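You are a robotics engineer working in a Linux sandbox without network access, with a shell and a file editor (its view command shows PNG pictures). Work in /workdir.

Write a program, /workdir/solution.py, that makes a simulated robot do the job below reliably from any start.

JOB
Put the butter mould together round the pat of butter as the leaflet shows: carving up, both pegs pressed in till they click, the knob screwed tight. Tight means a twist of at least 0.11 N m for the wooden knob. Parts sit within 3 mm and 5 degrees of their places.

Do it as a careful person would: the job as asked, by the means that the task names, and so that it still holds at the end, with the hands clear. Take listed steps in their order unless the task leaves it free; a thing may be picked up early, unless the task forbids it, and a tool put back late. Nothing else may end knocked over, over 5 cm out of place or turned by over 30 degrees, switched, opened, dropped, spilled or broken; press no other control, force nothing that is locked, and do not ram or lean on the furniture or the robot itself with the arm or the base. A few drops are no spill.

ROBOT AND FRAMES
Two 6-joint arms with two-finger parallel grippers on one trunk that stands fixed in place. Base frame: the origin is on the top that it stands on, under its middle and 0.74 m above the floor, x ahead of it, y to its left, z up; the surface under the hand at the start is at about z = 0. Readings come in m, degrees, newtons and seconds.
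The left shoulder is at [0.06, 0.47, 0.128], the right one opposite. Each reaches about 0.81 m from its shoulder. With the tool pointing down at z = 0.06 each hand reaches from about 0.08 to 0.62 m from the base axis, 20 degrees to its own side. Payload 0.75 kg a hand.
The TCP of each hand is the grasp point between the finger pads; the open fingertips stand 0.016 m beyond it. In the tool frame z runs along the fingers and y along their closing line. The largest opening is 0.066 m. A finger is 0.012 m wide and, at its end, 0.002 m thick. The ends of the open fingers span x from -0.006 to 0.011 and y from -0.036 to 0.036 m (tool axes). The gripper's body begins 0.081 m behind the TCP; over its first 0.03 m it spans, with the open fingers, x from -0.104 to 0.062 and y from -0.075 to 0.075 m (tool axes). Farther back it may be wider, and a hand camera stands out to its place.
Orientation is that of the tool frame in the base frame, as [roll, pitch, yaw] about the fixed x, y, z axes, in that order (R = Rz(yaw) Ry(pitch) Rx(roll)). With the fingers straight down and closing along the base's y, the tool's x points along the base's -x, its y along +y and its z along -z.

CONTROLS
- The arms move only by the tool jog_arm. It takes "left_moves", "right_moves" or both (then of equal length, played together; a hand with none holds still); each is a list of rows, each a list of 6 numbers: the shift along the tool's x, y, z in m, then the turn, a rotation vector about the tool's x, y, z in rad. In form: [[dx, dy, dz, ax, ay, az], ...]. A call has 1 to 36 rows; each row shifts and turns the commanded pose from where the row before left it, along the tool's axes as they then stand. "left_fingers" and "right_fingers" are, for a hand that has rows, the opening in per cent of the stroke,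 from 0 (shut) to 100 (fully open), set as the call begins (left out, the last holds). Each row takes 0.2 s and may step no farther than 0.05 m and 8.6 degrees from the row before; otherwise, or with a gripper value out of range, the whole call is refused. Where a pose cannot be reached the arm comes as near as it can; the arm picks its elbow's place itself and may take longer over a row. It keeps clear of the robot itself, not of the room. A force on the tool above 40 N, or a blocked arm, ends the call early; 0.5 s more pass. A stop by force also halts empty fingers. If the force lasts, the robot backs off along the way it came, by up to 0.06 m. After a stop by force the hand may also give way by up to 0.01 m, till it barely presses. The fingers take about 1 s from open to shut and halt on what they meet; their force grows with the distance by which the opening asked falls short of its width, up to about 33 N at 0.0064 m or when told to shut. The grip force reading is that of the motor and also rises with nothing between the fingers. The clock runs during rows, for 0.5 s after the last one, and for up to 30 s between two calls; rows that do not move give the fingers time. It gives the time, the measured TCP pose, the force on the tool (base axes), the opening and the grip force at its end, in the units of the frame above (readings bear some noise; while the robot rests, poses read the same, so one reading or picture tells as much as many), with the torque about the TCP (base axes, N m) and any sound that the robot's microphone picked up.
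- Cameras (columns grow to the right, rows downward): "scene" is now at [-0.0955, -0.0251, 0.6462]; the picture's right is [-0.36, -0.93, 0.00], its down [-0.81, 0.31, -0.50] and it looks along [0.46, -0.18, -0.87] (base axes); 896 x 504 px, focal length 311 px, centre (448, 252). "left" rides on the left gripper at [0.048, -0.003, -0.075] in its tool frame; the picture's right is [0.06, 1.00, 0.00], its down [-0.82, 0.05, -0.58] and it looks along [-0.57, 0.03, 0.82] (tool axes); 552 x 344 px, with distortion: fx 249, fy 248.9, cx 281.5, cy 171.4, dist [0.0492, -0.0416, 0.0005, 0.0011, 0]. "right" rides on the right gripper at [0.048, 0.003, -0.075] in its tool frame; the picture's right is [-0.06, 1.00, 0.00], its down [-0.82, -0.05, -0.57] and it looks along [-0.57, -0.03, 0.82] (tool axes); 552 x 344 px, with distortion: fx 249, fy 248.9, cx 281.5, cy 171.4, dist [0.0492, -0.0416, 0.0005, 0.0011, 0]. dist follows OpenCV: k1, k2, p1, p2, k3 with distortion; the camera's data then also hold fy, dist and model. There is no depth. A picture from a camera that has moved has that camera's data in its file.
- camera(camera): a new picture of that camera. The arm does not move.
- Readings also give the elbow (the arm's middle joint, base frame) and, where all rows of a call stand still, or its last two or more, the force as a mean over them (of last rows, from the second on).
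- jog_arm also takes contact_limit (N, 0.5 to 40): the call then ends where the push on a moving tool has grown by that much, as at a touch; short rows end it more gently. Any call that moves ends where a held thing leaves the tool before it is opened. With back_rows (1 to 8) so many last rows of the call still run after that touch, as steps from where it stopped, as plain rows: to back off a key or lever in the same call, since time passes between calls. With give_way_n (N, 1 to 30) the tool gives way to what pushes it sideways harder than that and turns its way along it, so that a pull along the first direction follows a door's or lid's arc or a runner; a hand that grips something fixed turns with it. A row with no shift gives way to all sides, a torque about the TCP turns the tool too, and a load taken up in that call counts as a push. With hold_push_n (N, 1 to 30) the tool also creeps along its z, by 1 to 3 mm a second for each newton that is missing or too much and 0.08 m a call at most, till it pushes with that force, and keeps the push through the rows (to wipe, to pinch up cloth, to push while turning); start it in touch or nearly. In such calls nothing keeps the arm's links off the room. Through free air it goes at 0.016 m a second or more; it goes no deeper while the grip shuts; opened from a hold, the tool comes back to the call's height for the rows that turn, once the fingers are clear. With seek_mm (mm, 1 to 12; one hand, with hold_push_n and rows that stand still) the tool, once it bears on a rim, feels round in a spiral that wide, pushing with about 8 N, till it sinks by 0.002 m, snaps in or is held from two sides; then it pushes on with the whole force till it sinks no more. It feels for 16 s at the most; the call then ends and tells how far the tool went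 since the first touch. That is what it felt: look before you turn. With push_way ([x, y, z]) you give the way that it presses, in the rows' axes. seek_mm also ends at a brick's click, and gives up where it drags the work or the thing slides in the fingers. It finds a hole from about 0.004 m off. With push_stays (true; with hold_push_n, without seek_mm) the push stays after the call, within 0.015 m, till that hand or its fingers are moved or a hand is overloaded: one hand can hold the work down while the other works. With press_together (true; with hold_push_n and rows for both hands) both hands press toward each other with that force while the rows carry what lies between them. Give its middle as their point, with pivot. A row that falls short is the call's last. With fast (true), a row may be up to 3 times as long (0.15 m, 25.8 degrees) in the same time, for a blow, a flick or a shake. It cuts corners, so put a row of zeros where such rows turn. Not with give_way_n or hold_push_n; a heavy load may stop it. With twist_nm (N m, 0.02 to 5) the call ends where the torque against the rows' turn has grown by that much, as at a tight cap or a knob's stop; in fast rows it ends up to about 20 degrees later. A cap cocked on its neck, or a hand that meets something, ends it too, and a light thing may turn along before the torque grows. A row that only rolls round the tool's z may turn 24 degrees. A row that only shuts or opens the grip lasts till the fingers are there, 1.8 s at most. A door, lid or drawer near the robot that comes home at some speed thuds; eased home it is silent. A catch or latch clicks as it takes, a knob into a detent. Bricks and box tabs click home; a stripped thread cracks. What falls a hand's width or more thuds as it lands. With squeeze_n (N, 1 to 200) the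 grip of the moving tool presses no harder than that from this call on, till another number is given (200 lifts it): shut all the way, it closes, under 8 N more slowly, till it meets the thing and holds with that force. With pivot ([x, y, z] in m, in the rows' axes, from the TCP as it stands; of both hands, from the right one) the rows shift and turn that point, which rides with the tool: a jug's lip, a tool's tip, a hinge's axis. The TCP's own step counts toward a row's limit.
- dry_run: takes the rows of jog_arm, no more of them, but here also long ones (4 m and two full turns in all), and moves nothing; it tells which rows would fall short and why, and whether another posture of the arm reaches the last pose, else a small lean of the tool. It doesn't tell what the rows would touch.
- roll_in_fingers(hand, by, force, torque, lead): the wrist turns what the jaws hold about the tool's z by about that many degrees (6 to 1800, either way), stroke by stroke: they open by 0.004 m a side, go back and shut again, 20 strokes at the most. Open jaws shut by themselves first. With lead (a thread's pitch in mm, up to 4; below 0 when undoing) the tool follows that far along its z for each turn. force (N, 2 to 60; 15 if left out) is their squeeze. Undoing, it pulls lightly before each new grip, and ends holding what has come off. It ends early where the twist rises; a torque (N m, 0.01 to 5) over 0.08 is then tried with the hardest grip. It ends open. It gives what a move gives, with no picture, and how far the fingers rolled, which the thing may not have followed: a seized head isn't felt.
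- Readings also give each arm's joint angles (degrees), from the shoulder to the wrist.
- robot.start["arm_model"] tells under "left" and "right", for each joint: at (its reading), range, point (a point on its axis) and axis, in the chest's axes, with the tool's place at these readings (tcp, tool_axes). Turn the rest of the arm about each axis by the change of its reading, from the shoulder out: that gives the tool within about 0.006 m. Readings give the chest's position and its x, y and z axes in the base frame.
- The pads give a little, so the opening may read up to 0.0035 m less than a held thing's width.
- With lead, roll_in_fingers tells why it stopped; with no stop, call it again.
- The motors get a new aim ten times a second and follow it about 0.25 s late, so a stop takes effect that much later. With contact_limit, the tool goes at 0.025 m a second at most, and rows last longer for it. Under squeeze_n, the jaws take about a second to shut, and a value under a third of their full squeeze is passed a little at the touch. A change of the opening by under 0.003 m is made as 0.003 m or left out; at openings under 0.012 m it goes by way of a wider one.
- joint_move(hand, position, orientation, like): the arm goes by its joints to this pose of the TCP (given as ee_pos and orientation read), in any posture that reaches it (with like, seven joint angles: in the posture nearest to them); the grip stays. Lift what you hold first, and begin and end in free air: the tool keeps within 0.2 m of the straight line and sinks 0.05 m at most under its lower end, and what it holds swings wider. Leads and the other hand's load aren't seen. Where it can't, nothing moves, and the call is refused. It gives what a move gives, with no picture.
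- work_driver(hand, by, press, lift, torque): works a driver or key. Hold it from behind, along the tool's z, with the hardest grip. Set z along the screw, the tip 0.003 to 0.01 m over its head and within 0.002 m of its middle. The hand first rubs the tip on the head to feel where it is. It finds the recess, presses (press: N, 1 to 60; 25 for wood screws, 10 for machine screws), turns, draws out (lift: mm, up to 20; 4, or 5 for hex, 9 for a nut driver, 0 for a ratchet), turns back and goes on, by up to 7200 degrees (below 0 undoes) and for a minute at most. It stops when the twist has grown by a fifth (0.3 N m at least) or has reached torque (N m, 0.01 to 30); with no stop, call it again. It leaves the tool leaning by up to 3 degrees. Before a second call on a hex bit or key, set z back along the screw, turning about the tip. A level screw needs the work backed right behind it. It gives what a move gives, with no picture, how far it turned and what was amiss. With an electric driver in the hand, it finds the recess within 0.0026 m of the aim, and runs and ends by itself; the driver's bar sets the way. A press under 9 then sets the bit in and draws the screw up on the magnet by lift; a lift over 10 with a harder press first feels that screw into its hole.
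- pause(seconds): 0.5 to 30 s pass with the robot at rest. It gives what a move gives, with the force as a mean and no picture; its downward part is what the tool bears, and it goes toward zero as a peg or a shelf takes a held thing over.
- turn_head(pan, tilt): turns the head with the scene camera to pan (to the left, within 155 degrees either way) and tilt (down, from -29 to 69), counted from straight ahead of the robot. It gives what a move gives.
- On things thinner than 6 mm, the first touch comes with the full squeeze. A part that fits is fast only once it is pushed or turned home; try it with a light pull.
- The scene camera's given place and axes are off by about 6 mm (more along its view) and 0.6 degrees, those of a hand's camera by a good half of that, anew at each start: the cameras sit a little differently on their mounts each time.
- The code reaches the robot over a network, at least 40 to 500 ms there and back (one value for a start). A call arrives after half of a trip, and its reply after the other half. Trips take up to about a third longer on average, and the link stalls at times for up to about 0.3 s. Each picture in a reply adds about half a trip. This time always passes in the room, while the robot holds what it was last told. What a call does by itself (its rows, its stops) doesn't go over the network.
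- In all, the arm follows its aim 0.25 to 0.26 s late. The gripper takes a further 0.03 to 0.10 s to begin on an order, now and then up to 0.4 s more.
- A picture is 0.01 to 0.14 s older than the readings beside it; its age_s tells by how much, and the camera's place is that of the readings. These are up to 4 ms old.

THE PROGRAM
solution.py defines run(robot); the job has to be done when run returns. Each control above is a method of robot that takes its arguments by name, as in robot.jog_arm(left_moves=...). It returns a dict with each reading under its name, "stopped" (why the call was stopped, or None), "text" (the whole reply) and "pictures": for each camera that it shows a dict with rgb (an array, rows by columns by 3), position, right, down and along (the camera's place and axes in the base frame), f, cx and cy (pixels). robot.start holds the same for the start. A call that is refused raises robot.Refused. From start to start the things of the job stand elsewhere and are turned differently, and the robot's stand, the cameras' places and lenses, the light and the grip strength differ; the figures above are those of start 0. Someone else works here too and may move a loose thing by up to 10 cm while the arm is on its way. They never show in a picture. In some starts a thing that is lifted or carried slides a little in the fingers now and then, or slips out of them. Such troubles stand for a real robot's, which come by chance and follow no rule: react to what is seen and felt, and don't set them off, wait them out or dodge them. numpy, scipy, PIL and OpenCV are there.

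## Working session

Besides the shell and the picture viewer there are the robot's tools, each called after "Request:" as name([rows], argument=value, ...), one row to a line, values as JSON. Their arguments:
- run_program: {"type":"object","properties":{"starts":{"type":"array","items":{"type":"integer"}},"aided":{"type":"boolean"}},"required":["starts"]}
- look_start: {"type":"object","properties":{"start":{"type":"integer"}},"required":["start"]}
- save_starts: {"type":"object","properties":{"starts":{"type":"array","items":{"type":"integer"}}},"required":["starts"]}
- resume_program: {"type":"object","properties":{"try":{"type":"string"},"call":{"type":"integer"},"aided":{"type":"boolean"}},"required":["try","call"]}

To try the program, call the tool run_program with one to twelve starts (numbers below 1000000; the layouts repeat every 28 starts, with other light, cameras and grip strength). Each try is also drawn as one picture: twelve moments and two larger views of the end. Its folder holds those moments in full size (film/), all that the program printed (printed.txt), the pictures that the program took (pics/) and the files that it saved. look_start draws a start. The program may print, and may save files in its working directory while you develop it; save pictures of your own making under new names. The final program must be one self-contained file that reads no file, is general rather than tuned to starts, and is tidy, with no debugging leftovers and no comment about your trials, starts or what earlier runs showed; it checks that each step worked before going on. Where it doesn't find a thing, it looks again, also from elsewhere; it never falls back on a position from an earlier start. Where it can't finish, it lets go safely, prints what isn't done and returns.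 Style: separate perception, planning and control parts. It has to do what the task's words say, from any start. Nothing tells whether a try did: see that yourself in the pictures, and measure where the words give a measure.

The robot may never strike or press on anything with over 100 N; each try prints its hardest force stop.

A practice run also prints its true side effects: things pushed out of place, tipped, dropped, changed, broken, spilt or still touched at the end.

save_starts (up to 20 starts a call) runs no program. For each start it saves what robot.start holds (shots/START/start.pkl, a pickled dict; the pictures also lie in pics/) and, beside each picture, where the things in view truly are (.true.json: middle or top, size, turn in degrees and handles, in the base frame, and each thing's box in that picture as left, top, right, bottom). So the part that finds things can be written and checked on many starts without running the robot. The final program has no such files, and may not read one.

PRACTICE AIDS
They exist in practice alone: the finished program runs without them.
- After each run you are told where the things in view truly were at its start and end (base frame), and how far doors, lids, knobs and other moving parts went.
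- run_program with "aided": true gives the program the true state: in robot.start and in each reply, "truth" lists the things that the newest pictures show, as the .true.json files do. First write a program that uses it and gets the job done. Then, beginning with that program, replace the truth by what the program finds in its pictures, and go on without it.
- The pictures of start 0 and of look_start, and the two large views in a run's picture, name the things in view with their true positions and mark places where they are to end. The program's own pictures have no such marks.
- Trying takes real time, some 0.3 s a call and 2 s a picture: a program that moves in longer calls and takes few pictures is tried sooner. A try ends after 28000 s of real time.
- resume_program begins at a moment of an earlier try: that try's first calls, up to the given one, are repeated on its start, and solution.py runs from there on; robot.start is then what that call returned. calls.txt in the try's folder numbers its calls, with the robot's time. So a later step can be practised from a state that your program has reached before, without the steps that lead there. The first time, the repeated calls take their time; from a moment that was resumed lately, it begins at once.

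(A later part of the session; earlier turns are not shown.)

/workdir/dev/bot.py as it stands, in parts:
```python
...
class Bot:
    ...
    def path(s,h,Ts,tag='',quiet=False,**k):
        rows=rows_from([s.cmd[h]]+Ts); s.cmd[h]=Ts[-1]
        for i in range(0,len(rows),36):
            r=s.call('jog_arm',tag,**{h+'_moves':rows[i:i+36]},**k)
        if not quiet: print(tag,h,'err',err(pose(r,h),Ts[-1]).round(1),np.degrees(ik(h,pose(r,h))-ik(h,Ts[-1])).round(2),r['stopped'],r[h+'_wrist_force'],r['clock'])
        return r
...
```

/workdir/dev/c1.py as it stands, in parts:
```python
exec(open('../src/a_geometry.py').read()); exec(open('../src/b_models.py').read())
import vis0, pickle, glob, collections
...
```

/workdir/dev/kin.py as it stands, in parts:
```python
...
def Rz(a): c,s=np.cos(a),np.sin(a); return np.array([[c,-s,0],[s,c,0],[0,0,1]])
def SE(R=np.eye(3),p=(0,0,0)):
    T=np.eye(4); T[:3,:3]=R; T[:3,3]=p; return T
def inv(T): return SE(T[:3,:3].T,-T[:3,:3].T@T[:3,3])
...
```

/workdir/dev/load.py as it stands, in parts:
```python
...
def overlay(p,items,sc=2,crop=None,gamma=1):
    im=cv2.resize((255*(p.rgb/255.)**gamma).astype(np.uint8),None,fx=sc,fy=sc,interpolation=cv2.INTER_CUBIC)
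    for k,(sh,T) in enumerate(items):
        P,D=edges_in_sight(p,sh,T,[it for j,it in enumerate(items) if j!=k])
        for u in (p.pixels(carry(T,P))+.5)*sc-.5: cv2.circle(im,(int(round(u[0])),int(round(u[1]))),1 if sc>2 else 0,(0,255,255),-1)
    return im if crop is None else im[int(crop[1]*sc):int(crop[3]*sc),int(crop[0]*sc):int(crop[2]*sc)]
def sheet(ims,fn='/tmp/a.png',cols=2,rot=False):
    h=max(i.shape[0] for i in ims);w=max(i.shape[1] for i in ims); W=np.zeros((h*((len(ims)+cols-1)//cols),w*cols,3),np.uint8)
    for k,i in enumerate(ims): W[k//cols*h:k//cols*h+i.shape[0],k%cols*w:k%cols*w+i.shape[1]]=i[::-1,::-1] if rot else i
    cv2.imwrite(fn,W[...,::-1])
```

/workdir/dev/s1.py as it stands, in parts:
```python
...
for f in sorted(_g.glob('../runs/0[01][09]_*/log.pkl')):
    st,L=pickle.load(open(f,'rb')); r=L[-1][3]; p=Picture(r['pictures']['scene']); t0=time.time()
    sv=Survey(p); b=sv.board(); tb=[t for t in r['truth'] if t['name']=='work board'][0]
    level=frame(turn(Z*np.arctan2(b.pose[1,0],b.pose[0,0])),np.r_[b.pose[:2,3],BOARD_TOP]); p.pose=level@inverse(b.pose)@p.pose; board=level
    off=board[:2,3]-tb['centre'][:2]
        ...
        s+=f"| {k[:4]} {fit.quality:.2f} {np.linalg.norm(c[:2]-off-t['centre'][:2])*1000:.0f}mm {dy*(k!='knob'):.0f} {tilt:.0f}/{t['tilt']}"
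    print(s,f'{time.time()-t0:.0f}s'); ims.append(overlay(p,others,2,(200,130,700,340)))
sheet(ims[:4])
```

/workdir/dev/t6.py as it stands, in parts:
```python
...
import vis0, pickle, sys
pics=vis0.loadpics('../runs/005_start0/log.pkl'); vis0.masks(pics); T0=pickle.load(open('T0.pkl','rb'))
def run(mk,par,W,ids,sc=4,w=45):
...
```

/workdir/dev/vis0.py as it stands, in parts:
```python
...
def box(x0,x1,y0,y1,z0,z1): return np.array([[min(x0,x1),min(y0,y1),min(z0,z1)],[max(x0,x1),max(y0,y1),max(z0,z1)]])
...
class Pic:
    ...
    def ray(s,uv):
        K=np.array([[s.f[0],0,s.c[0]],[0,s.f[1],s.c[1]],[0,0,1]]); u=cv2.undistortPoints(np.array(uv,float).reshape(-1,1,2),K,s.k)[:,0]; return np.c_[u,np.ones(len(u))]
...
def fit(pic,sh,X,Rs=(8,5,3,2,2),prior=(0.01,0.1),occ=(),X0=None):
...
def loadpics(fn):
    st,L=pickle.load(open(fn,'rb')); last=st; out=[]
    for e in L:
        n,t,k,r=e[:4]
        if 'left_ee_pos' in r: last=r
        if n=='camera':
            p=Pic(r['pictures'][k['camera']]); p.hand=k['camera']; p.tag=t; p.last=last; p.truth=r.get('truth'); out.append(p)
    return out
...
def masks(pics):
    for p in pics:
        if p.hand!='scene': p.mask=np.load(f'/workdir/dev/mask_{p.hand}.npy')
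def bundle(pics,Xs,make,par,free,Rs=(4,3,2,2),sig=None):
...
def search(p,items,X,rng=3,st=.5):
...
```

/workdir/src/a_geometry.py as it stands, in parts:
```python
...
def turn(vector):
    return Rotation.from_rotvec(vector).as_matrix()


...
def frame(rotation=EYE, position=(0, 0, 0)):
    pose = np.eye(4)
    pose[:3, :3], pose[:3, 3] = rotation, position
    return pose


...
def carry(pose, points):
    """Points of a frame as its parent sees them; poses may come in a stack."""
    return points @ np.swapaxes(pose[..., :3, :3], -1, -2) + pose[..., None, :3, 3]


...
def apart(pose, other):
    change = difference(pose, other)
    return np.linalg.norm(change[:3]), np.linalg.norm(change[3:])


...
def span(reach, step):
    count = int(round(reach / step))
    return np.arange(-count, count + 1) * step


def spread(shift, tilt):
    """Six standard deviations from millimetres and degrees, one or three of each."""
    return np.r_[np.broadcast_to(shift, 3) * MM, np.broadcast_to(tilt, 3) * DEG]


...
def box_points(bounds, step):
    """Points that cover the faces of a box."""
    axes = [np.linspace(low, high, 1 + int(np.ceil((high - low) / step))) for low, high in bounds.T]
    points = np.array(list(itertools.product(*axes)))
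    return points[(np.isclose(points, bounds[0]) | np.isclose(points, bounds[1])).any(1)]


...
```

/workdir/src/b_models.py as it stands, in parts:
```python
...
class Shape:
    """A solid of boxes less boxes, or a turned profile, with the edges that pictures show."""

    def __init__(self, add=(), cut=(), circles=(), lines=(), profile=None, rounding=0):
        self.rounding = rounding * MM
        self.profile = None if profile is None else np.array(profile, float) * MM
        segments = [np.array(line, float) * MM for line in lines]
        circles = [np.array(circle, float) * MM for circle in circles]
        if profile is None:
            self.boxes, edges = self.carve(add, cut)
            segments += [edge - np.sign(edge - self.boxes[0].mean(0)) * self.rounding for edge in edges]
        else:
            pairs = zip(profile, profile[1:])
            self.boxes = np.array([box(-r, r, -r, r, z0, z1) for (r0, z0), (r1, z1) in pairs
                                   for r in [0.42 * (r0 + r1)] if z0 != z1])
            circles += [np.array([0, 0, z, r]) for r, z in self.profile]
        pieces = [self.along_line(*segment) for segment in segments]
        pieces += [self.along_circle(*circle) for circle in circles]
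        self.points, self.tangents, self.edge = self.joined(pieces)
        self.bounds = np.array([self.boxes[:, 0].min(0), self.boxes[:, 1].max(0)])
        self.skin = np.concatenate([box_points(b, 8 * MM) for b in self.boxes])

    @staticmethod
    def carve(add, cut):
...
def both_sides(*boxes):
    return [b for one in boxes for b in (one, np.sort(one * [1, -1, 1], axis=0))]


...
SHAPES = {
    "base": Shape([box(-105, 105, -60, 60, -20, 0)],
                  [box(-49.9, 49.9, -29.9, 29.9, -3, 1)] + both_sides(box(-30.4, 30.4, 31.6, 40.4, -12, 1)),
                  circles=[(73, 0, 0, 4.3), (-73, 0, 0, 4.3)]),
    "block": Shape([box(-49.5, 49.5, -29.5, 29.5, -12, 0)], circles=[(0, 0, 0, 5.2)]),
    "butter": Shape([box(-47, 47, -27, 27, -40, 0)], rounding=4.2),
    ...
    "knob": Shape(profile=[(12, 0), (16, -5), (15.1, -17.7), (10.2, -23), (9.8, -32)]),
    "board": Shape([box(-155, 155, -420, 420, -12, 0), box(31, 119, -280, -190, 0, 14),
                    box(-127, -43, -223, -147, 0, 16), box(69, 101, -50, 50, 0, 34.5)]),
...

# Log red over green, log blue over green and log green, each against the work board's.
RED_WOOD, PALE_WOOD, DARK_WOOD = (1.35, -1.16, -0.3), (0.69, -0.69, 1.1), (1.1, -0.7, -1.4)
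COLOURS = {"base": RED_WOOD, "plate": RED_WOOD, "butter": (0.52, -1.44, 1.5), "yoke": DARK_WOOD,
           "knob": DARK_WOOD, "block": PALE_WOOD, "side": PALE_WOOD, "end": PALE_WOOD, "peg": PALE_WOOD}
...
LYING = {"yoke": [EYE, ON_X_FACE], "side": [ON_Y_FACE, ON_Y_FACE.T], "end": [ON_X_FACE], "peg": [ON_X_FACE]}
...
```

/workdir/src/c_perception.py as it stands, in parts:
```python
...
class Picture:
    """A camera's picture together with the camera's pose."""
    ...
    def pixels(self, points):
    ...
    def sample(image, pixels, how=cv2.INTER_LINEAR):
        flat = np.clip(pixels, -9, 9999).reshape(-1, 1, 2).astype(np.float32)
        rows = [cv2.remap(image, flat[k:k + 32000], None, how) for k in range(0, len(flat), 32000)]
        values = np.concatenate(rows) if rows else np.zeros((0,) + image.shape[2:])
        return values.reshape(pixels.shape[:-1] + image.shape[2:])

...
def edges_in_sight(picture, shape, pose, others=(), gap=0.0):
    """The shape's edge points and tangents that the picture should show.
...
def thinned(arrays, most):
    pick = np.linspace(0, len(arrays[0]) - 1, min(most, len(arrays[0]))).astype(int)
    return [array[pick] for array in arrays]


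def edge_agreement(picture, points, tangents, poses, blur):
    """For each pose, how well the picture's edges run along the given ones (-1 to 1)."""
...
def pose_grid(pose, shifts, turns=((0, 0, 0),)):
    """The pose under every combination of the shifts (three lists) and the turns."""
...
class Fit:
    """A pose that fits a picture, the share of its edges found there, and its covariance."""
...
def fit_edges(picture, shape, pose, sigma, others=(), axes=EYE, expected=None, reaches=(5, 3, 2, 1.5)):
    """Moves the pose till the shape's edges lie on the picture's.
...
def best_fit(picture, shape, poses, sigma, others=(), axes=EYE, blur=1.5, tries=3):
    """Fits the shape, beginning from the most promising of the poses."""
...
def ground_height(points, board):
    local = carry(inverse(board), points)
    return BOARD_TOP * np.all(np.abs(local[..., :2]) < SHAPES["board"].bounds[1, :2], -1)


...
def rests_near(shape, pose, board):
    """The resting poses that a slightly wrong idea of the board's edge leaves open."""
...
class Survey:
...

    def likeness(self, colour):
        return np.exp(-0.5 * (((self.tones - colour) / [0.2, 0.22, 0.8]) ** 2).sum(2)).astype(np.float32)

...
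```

```bash
cd /workdir/dev; python - <<'E'
import re
s=open('s1.py').read()
s=s.replace("t0=time.time()\n","t0=time.time()\n    import json; r['truth']=json.load(open(f'../shots/{int(f[17:19])%28}/pics/000_scene.true.json'))['things']+r['truth']\n")
open('s1.py','w').write(s)
E
python s1.py
```

```text
28 b0.67 [4.56 6.63] | base 1.08 2mm 0 0/0| butt 1.32 1mm 1 1/0| plat 1.13 2mm 0 1/0| bloc 1.10 2mm -0 1/0| yoke 0.93 5mm -1 1/0| yoke 0.91 2mm -0 1/0| knob 0.80 798mm 0 0/0 29s
30 b0.73 [5.19 7.86] | base 1.09 1mm -0 0/0| butt 1.38 1mm 2 3/0| plat 1.24 4mm 0 1/0| bloc 1.17 2mm -1 0/0| yoke 0.84 1mm -1 8/7| yoke 0.84 2mm -1 7/7| knob 0.75 1mm 0 0/0 29s
37 b0.65 [-15.16  -3.26] | base 1.00 2mm -1 0/0| butt 1.22 4mm -1 2/2| plat 1.06 3mm -0 0/0| bloc 1.17 5mm 0 7/9| yoke 0.80 3mm -1 0/0| yoke 0.79 5mm -1 0/0| knob 0.78 6mm -0 0/0 30s
38 b0.69 [3.46 3.02] | base 1.05 1mm 1 1/0| butt 1.35 3mm 1 1/0| plat 1.18 2mm 2 1/0| bloc 1.20 3mm 1 1/0| yoke 0.87 3mm 0 1/0| yoke 0.87 3mm 0 1/0| knob 0.84 2mm -0 0/0 30s
39 b0.70 [ 1.47 -4.63] | base 1.03 1mm -1 1/0| butt 1.34 3mm -2 2/0| plat 1.11 1mm -2 1/0| bloc 1.21 5mm -1 13/13| yoke 0.84 4mm 0 2/0| yoke 0.81 4mm 0 2/0| knob 0.79 3mm 0 1/0 27s
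41 b0.68 [  5.94 -11.02] | base 1.00 1mm -0 1/0| butt 1.35 3mm 0 5/3| plat 1.11 2mm -0 1/0| bloc 1.20 1mm 0 9/11| yoke 0.79 3mm 0 2/7| yoke 0.86 3mm -0 1/7| knob 0.86 0mm -0 1/0 26s
43 b0.71 [-4.19  7.17] | base 1.11 1mm -0 0/0| butt 1.31 3mm -1 1/0| plat 1.10 2mm -1 2/0| bloc 1.13 2mm 0 0/0| yoke 0.96 1mm 8 91/90| yoke 1.00 1mm 8 91/90| knob 0.85 2mm -0 0/0 26s
45 b0.70 [5.26 7.6 ] | base 1.01 1mm 1 0/0| butt 1.28 3mm 0 1/0| plat 1.13 3mm 1 1/0| bloc 1.11 491mm 56 0/0| yoke 0.90 5mm 1 8/7| yoke 0.91 5mm 1 8/7| knob 0.83 3mm -0 0/0 23s
46 b0.75 [0.85 5.3 ] | base 1.12 1mm -0 0/0| butt 1.23 1mm -1 2/2| plat 1.14 1mm -0 1/0| bloc 1.21 1mm 1 8/9| yoke 0.87 2mm 0 0/0| yoke 0.86 2mm 0 0/0| knob 0.91 1mm -0 0/0 24s
48 b0.66 [-11.56  10.44] | base 0.97 1mm -0 1/0| butt 1.32 0mm -1 1/0| plat 1.10 1mm 1 1/0| bloc 1.16 2mm -0 1/0| yoke 0.87 1mm -0 6/7| yoke 0.86 1mm 0 6/7| knob 0.87 1mm -0 1/0 28s
50 b0.60 [-0.42 -0.37] | base 1.11 1mm -0 0/0| butt 1.31 3mm -0 1/0| plat 1.20 2mm 0 1/0| bloc 1.26 2mm 0 12/13| yoke 0.86 2mm -0 89/90| yoke 0.86 2mm -0 89/90| knob 0.87 2mm -0 0/0 26s
51 b0.64 [-4.67  6.82] | base 1.02 1mm -0 1/0| butt 1.29 1mm -0 2/0| plat 1.15 1mm 1 1/0| bloc 1.14 1mm -1 1/0| yoke 0.66 602mm 73 2/7| yoke 0.77 559mm -17 91/7| knob 0.88 2mm 0 0/0 27s
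52 b0.70 [-1.05 -3.42] | base 1.02 1mm -0 0/0| butt 1.16 1mm 2 1/0| plat 1.11 3mm -0 1/0| bloc 1.14 510mm 10 1/14| yoke 0.87 3mm -2 90/90| yoke 0.87 3mm -2 90/90| knob 0.69 2mm 0 0/0 25s
```

```bash
cd /workdir/dev; cat > s2.py <<'E'
exec(open('load.py').read())
st,L=pickle.load(open('../runs/005_start0/log.pkl','rb')); cams=[e for e in L if e[0]=='camera']; T0=pickle.load(open('T0.pkl','rb'))
def pic(i):
    d=cams[i][3]['pictures'][cams[i][2]['camera']]; p=Picture(d); p.pose=T0[i]; p.clear&=1-np.load(f"mask_{cams[i][2]['camera']}.npy").astype(np.uint8); return p
for i in (31,32):
    p=pic(i); f=best_fit(p,SHAPES['block'],pose_grid(at(235,264,24,169),(span(.01,.002),span(.01,.002),[0]),Z*span(4*DEG,2*DEG)[:,None]),spread(10,3)); print(f.quality,f.count)
    for ax,o,rng in ((0,(0,10,0),(38,51)),(0,(0,-8,0),(-51,-38)),(1,(5,0,0),(18,31)),(1,(-5,0,0),(-31,-18))):
        s=np.arange(*rng,.1); P=(np.array(o)+EYE[ax]*s[:,None])*MM; v=p.sample(p.light,p.pixels(carry(f.pose,P)),cv2.INTER_CUBIC).sum(1); m=(np.abs(s)<(48 if ax==0 else 28))&(np.abs(s)>(42 if ax==0 else 22)); print(ax,s[m][np.argmin(v[m])].round(1),end='; ')
    print()
# racks
def scan(p,T,o,ax,rng):
    s=np.arange(*rng,.2); P=(np.array(o)+EYE[ax]*s[:,None])*MM; v=p.sample(p.light,p.pixels(carry(T,P)),cv2.INTER_CUBIC); g=np.linalg.norm(np.diff(v,axis=0),axis=1); return s[np.argmax(g)].round(1)
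ims=[]
for i in (10,13,16,19,22,25):
    p=pic(i); B=at(380,-60,12); items=[(SHAPES['board'],B)]+[(SHAPES[k],B@T) for k in RACKED for T in RACKED[k]]
    ims.append(overlay(p,items,1.2))
sheet(ims,cols=3,rot=True)
E
python s2.py
```

```text
0.9672556566723869 148
0 42.7; 0 -44.2; 1 23.8; 1 -23.7; 
0.9505744013548509 159
0 44.7; 0 -44.3; 1 23.9; 1 -23.9; 
```

View /tmp/a.png

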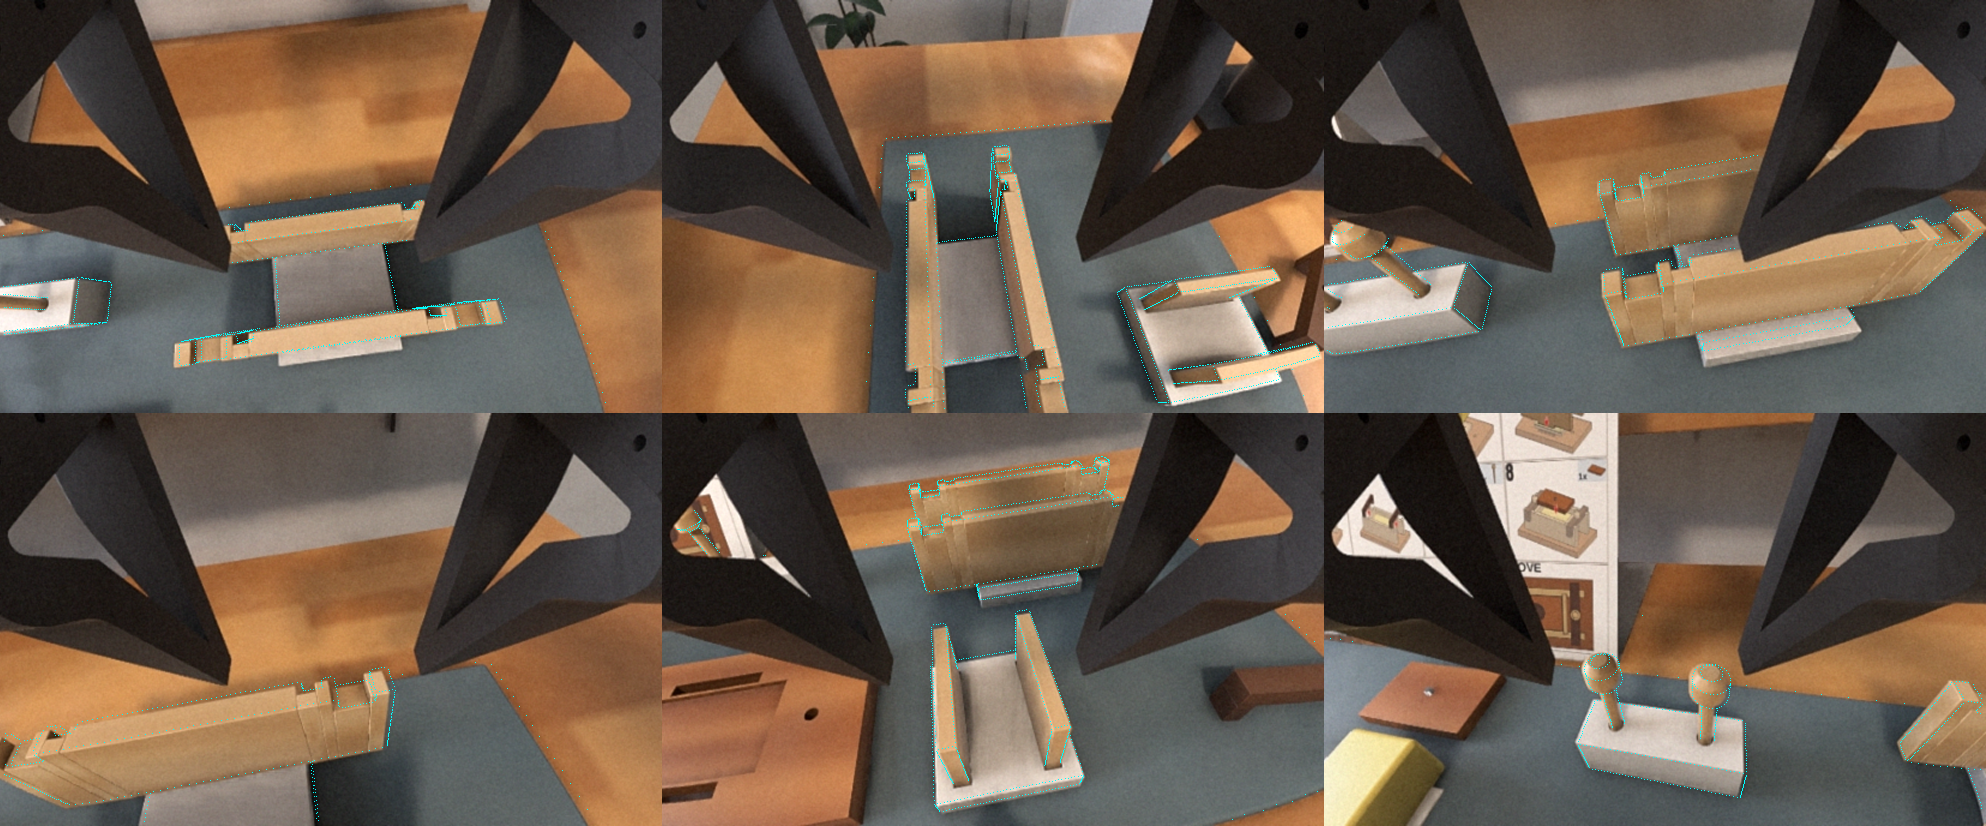

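```bash
cd /workdir/dev; cat > t7.py <<'E'
from vis0 import *
pics=loadpics('../runs/005_start0/log.pkl'); masks(pics); T0=pickle.load(open('T0.pkl','rb'))
for p in pics: p.img=p.lin
def mirror(bs): return [b for a in bs for b in (a,box(-a[0,0],-a[1,0],a[0,1],a[1,1],a[0,2],a[1,2]))]
S=Shape([box(-.09,.09,-.006,.006,-.062,0)],mirror([box(.0496,.0586,.001,1,-1,1),box(.0646,.0815,-1,1,-.008,1)]))
def side(q):
    rack=Shape([box(-q['rx'],q['rx'],-q['ry'],q['ry'],-.076,-q['h'])])
    return [(S,SE(p=[0,-.032,0])),(S,SE(p=[0,.032,0])),(rack,np.eye(4))]
ids=range(10,23); W=SE(Rz(-np.pi/2),[.455,-.295,.088]); ps=[pics[i] for i in ids]
par=dict(rx=.042,ry=.053,h=.0625)
Xs=[search(pics[i],side(par),inv(T0[i])@W,rng=1,st=.25) for i in ids]
par,Xs=bundle(ps,Xs,side,par,list(par),Rs=(8,6,5,5,4,3,2,2))
E
python t7.py
cd ../src; python - <<'E'
s=open('b_models.py').read()
s=s.replace('''circles=[(0, 0, 0, 5.2)]),''','''circles=[(0, 0, 0, 5.2)],
                   lines=[[(-41, y, 0), (41, y, 0)] for y in (-24.2, -23.5, 23.5, 24.2)]
                   + [[(x, -20, 0), (x, 20, 0)] for x in (-44.8, -44.1, 44.1, 44.8)]),''')
s=s.replace('''        self.skin = np.concatenate([box_points(b, 8 * MM) for b in self.boxes])
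''','''        self.skin = np.concatenate([box_points(b, 8 * MM) for b in self.boxes])
        self.core = np.concatenate([0.6 * box_points(b, 12 * MM) + 0.4 * b.mean(0) for b in self.boxes])
''')
s=s.replace('''# Log red over''','''# What else stands about: the leaning leaflet (in the work board's frame), the camera's pole and the arms' feet.
LEAFLET = Shape([box(0, 20, -235, 235, 0, 300)]), at(165, 272, -12) @ frame(turn(Y * 26 * DEG))
STANDS = Shape([box(-60, 80, -55, 55, 0, 40), box(-110, 55, -40, 40, 0, 700)]
               + both_sides(box(-150, 165, 365, 575, 0, 25), box(-20, 140, 390, 550, 0, 170))), np.eye(4)

# Log red over''')
open('b_models.py','w').write(s)
s=open('c_perception.py').read()
a=s.index("    def likeness(self"); 
s=s[:a]+'''    def likeness(self, kind, others):
        """How much each pixel that shows none of the other things has the colour of this kind of part."""
        likeness = np.exp(-0.5 * (((self.tones - COLOURS[kind]) / [0.2, 0.22, 0.8]) ** 2).sum(2))
        likeness = np.ascontiguousarray(likeness, np.float32)
        for shape, pose in others:
            if shape is not SHAPES["board"]:
                for bounds in shape.boxes:
                    corners = self.picture.pixels(carry(pose, box_points(bounds, 1))).clip(-2000, 3000)
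                    cv2.fillConvexPoly(likeness, cv2.convexHull(corners.round().astype(np.int32)), 0)
        return likeness

    def board(self):
        poses = pose_grid(at(350, 0, 12), (span(0.1, 0.005), span(0.2, 0.005), [0]),
                          Z * span(6 * DEG, 1 * DEG)[:, None])
        return best_fit(self.picture, SHAPES["board"], poses, spread([20, 20, 10], [1, 1, 5]))

    def scores(self, shape, edges, poses, likeness, blur):
        inside = self.picture.pixels(carry(poses, thinned([shape.core], 30)[0]))
        return (edge_agreement(self.picture, *edges, poses, blur)
                + 0.7 * self.picture.sample(likeness, inside).mean(1))

    def candidates(self, kind, board, likeness):
        """Level poses of a kind of part, the likeliest by colour and edges first."""
        picture, shape, found = self.picture, SHAPES[kind], []
        places = np.array(list(itertools.product(span(0.3, 0.005) + 0.35, span(0.6, 0.005), [0])))
        places[:, 2] = ground_height(places, board)
        for lying in LYING.get(kind, [EYE]):
            corners = shape.bounds @ lying.T
            origin = -np.r_[corners.mean(0)[:2], corners[:, 2].min()]
            density = picture.sample(cv2.GaussianBlur(likeness, (0, 0), 5),
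                                     picture.pixels(places + 0.7 * Z * np.ptp(corners[:, 2])))
            spots = places[density > 0.3 * density.max()]
            tiles = np.unique(np.floor(spots[:, :2] / 0.12), axis=0, return_inverse=True)[1].ravel()
            round_part = shape.profile is not None and lying is EYE
            yaws = [0] if round_part else np.arange(0, 180 if lying is EYE else 360, 6)
            for tile, yaw in itertools.product(np.unique(tiles), yaws):
                poses = np.tile(at(0, 0, 0, yaw) @ frame(lying, origin), (np.sum(tiles == tile), 1, 1))
                poses[:, :3, 3] += spots[tiles == tile]
                edges = thinned(edges_in_sight(picture, shape, poses[len(poses) // 2]), 70)
                if len(edges[0]) > 12:
                    scores = self.scores(shape, edges, poses, likeness, 1.2)
                    found += [(scores[k], poses[k]) for k in np.argsort(-scores)[:2]]
        return [pose for _, pose in sorted(found, key=lambda item: -item[0])]

    def find(self, kind, board, others):
        """The best fit of a kind of part anywhere but in the places of the other things."""
        shape, best, tried = SHAPES[kind], Fit(None), []
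        likeness = self.likeness(kind, others)
        for pose in self.candidates(kind, board, likeness):
            if any(apart(pose, other)[0] < 0.01 and apart(pose, other)[1] < 15 * DEG for other in tried):
                continue
            tried.append(pose)
            for rest in rests_near(shape, pose, board):
                fitted = fit_edges(self.picture, shape, rest, spread([10, 10, 1.5], [1.5, 1.5, 8]), others,
                                   reaches=(4, 3, 2, 1.5)).pose
                edges = edges_in_sight(self.picture, shape, fitted, others)
                if len(edges[0]) > 12:
                    score = self.scores(shape, edges, fitted[None], likeness, 0.8)[0]
                    best = max(best, Fit(fitted, score), key=lambda fit: fit.quality)
            if len(tried) == 6:
                break
        return best
'''
open('c_perception.py','w').write(s)
E
cd ../dev; sed -i "s/for T in RACKED\[k\]\]$/for T in RACKED[k]]+[(LEAFLET[0],board@LEAFLET[1]),STANDS]/" s1.py; python s1.py
```

```text
{'rx': '44.99+-0.02', 'ry': '52.07+-0.01', 'h': '62.40+-0.03'} med 0.135Traceback (most recent call last):
  File "/workdir/dev/s1.py", line 13, in <module>
    c=carry(fit.pose,SHAPES[k].bounds.mean(0)[None])[0]; t=min([t for t in r['truth'] if KIND.get(t['name'])==k],key=lambda t:np.linalg.norm(c-t['centre']))
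      ~~~~~^^^^^^^^^^^^^^^^^^^^^^^^^^^^^^^^^^^^^^^^^
  File "/workdir/src/a_geometry.py", line 53, in carry
    return points @ np.swapaxes(pose[..., :3, :3], -1, -2) + pose[..., None, :3, 3]
                                ~~~~^^^^^^^^^^^^^
TypeError: 'NoneType' object is not subscriptable
```

```bash
cd /workdir/dev; cat > /tmp/q.py <<'E'
import sys; sys.path.insert(0,'/workdir/dev')
from vis0 import *
p=loadpics('/workdir/runs/009_start28/log.pkl')[0]; print(p.T[:3,3])
for uv,z in (((445,369),0),((415,400),0),((252,345),0),((232,315),0),((186,315),0),((638,345),0),((657,315),0),((706,315),0),((220,345),.07),((170,320),.07),((283,175),0),((445,175),0),((254,38),.265),((446,38),.265),((252,126),0),((675,128),0),((840,435),0)):
    d=p.T[:3,:3]@p.ray([uv])[0]; print(uv,p.T[:3,3]+d*(z-p.T[2,3])/d[2])
E
python /tmp/q.py
```

```text
[-0.088 -0.     0.649]
(445, 369) [0.0615 0.0055 0.    ]
(415, 400) [0.0081 0.0586 0.    ]
(252, 345) [0.1068 0.3787 0.    ]
(232, 315) [0.1681 0.4381 0.    ]
(186, 315) [0.1681 0.5314 0.    ]
(638, 345) [ 0.1062 -0.3674  0.    ]
(657, 315) [ 0.1675 -0.4242  0.    ]
(706, 315) [ 0.1674 -0.5236  0.    ]
(220, 345) [0.0858 0.393  0.07  ]
(170, 320) [0.131  0.4989 0.07  ]
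(283, 175) [0.5591 0.4356 0.    ]
(445, 175) [0.5588 0.0075 0.    ]
(254, 38) [0.714  0.4305 0.265 ]
(446, 38) [0.7137 0.0039 0.265 ]
(252, 126) [0.7586 0.5788 0.    ]
(675, 128) [ 0.7486 -0.6684  0.    ]
(840, 435) [-0.0472 -0.6633  0.    ]
```

```bash
cd /workdir/src; python - <<'E'
s=open('b_models.py').read()
a=s.index('STANDS ='); b=s.index('# Log red')
s=s[:a]+'''STANDS = Shape([box(-50, 65, -55, 55, 0, 30), box(-60, 40, -35, 35, 0, 200), box(-90, 15, -35, 35, 0, 400)]
               + both_sides(box(-150, 110, 365, 575, 0, 22), box(0, 170, 420, 530, 0, 22),
                            box(-20, 140, 392, 548, 0, 170))), np.eye(4)

'''+s[b:]
s=s.replace("box(31, 119, -280, -190, 0, 14)","box(23, 127, -280, -190, 0, 14)").replace("turn(Y * 26 * DEG)","turn(Y * 28 * DEG)")
open('b_models.py','w').write(s)
E
cd ../dev; python s1.py
```

```text
28 b0.75 [4.5 6.5] | base 1.28 1mm 0 0/0| butt 1.54 1mm 1 1/0| plat 1.30 2mm 0 1/0| bloc 1.15 2mm -6 11/0| yoke 1.08 2mm -0 1/0| yoke 1.00 8mm -2 24/7| knob 0.81 2mm 0 0/0 13s
30 b0.77 [5.17 7.83] | base 1.26 1mm -0 0/0| butt 1.59 1mm 2 3/0| plat 1.39 4mm 0 1/0| bloc 1.19 2mm -1 0/0| yoke 0.96 3mm -1 8/8| yoke 0.33 31mm 2 74/7| knob 0.85 1mm 0 0/0 11s
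37 b0.72 [-15.14  -3.36] | base 1.16 2mm -1 0/0| butt 1.38 5mm -2 1/2| plat 1.21 2mm -2 2/0| bloc 1.09 5mm 0 9/9| yoke 1.00 5mm -1 0/0| yoke 0.98 3mm -1 1/0| knob 0.86 6mm -0 0/0 11s
38 b0.76 [3.25 2.95] | base 1.20 1mm 1 0/0| butt 1.54 3mm 1 1/0| plat 1.34 2mm 2 1/0| bloc 1.16 3mm 1 2/0| yoke 1.02 3mm 0 8/7| yoke 1.00 2mm 0 1/0| knob 0.96 3mm -0 0/0 10s
39 b0.74 [ 1.43 -4.59] | base 1.21 1mm -1 1/0| butt 1.52 3mm -2 1/0| plat 1.24 3mm 0 1/0| bloc 1.18 4mm -1 13/13| yoke 0.97 4mm 0 2/0| yoke 0.92 4mm -0 90/90| knob 0.93 3mm 0 0/0 11s
41 b0.79 [  5.91 -11.12] | base 1.18 0mm -0 1/0| butt 1.55 3mm 0 4/3| plat 1.27 2mm 0 1/0| bloc 1.08 1mm -1 12/11| yoke 0.95 3mm 0 1/7| yoke 0.64 0mm -0 73/7| knob 1.00 0mm -0 1/0 10s
43 b0.74 [-4.26  7.31] | base 1.31 1mm -0 0/0| butt 1.48 3mm -1 1/0| plat 1.26 2mm -1 1/0| bloc 1.21 2mm 0 1/0| yoke 1.06 1mm 8 91/90| yoke 0.93 2mm -0 8/7| knob 0.99 2mm -0 0/0 11s
45 b0.76 [5.35 7.6 ] | base 1.12 1mm 1 0/0| butt 1.43 2mm 0 1/0| plat 1.28 3mm 1 1/0| bloc 1.13 2mm 1 0/0| yoke 1.05 5mm 1 8/7| yoke 0.90 4mm 1 7/7| knob 0.92 3mm -0 0/0 11s
46 b0.78 [0.76 5.27] | base 1.29 1mm -0 0/0| butt 1.40 1mm -1 1/2| plat 1.28 2mm -0 1/0| bloc 1.20 1mm 1 8/9| yoke 1.06 2mm 0 0/0| yoke 0.92 3mm 1 89/90| knob 1.05 1mm -0 0/0 11s
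48 b0.74 [-11.47  10.45] | base 1.14 1mm -0 1/0| butt 1.50 0mm -0 1/0| plat 1.27 1mm 1 1/0| bloc 1.03 7mm -1 0/0| yoke 1.05 3mm -0 8/7| yoke 1.01 2mm 12 91/90| knob 0.98 1mm -0 0/0 12s
50 b0.68 [-0.4  -0.33] | base 1.28 1mm -0 0/0| butt 1.48 3mm -0 0/0| plat 1.36 2mm 0 1/0| bloc 1.26 2mm 0 13/13| yoke 1.04 2mm -0 89/90| yoke 1.00 1mm -1 1/0| knob 0.99 2mm -0 0/0 11s
51 b0.72 [-4.56  6.86] | base 1.20 1mm -0 0/0| butt 1.47 1mm -0 1/0| plat 1.32 1mm 1 0/0| bloc 1.09 1mm -0 4/0| yoke 0.96 2mm 0 8/7| yoke 0.93 3mm 1 8/7| knob 1.03 1mm 0 0/0 11s
52 b0.75 [-1.13 -3.2 ] | base 1.16 1mm -0 0/0| butt 1.35 0mm 1 1/0| plat 1.27 3mm -0 1/0| bloc 1.03 1mm -2 0/14| yoke 1.07 3mm -2 90/90| yoke 0.97 1mm -0 0/0| knob 0.78 3mm 0 0/0 12s
```

```bash
cd /workdir/dev; sed -i "s/,STANDS\]/]/" s1.py; sed -i "s/sheet(ims\[:4\])/sheet([ims[i] for i in (0,5,6,9)],cols=2)/; s/overlay(p,others,2,(200,130,700,340))/overlay(p,others,4,(470,200,700,340))/" s1.py; python s1.py | cut -c1-8,95-
```

```text
28 b0.752mm -6 11/0| yoke 1.08 2mm -0 1/0| yoke 1.00 8mm -2 24/7| knob 0.81 2mm 0 0/0 12s
30 b0.7719 2mm -1 0/0| yoke 0.96 3mm -1 8/8| yoke 0.93 2mm -1 8/7| knob 0.85 1mm 0 0/0 12s
37 b0.72loc 1.09 5mm 0 9/9| yoke 1.00 5mm -1 0/0| yoke 0.98 3mm -1 1/0| knob 0.86 6mm -0 0/0 13s
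38 b0.766 3mm 1 2/0| yoke 1.02 3mm 0 8/7| yoke 1.00 2mm 0 1/0| knob 0.96 3mm -0 0/0 12s
39 b0.74 1.18 4mm -1 13/13| yoke 0.97 4mm 0 2/0| yoke 0.92 4mm -0 90/90| knob 0.93 3mm 0 0/0 11s
41 b0.79c 1.04 6mm -1 11/11| yoke 0.95 3mm 0 1/7| yoke 0.64 0mm -0 73/7| knob 1.00 0mm -0 1/0 11s
43 b0.74c 1.21 2mm 0 1/0| yoke 1.16 1mm 8 91/90| yoke 0.93 2mm -0 8/7| knob 0.99 2mm -0 0/0 12s
45 b0.763 2mm 1 0/0| yoke 1.05 5mm 1 8/7| yoke 0.90 4mm 1 7/7| knob 0.92 3mm -0 0/0 11s
46 b0.781.20 1mm 1 8/9| yoke 1.06 2mm 0 0/0| yoke 0.92 3mm 1 89/90| knob 1.05 1mm -0 0/0 11s
48 b0.74oc 1.03 7mm -1 0/0| yoke 1.05 3mm -0 8/7| yoke 1.01 2mm 12 91/90| knob 0.98 1mm -0 0/0 13s
50 b0.68 1.26 2mm 0 13/13| yoke 1.04 2mm -0 89/90| yoke 1.00 1mm -1 1/0| knob 0.99 2mm -0 0/0 11s
51 b0.72 1.09 1mm -0 4/0| yoke 0.96 2mm 0 8/7| yoke 0.93 3mm 1 8/7| knob 1.03 1mm 0 0/0 13s
52 b0.75 1.03 1mm -2 0/14| yoke 1.07 3mm -2 90/90| yoke 0.97 1mm -0 0/0| knob 0.78 3mm 0 0/0 12s
```

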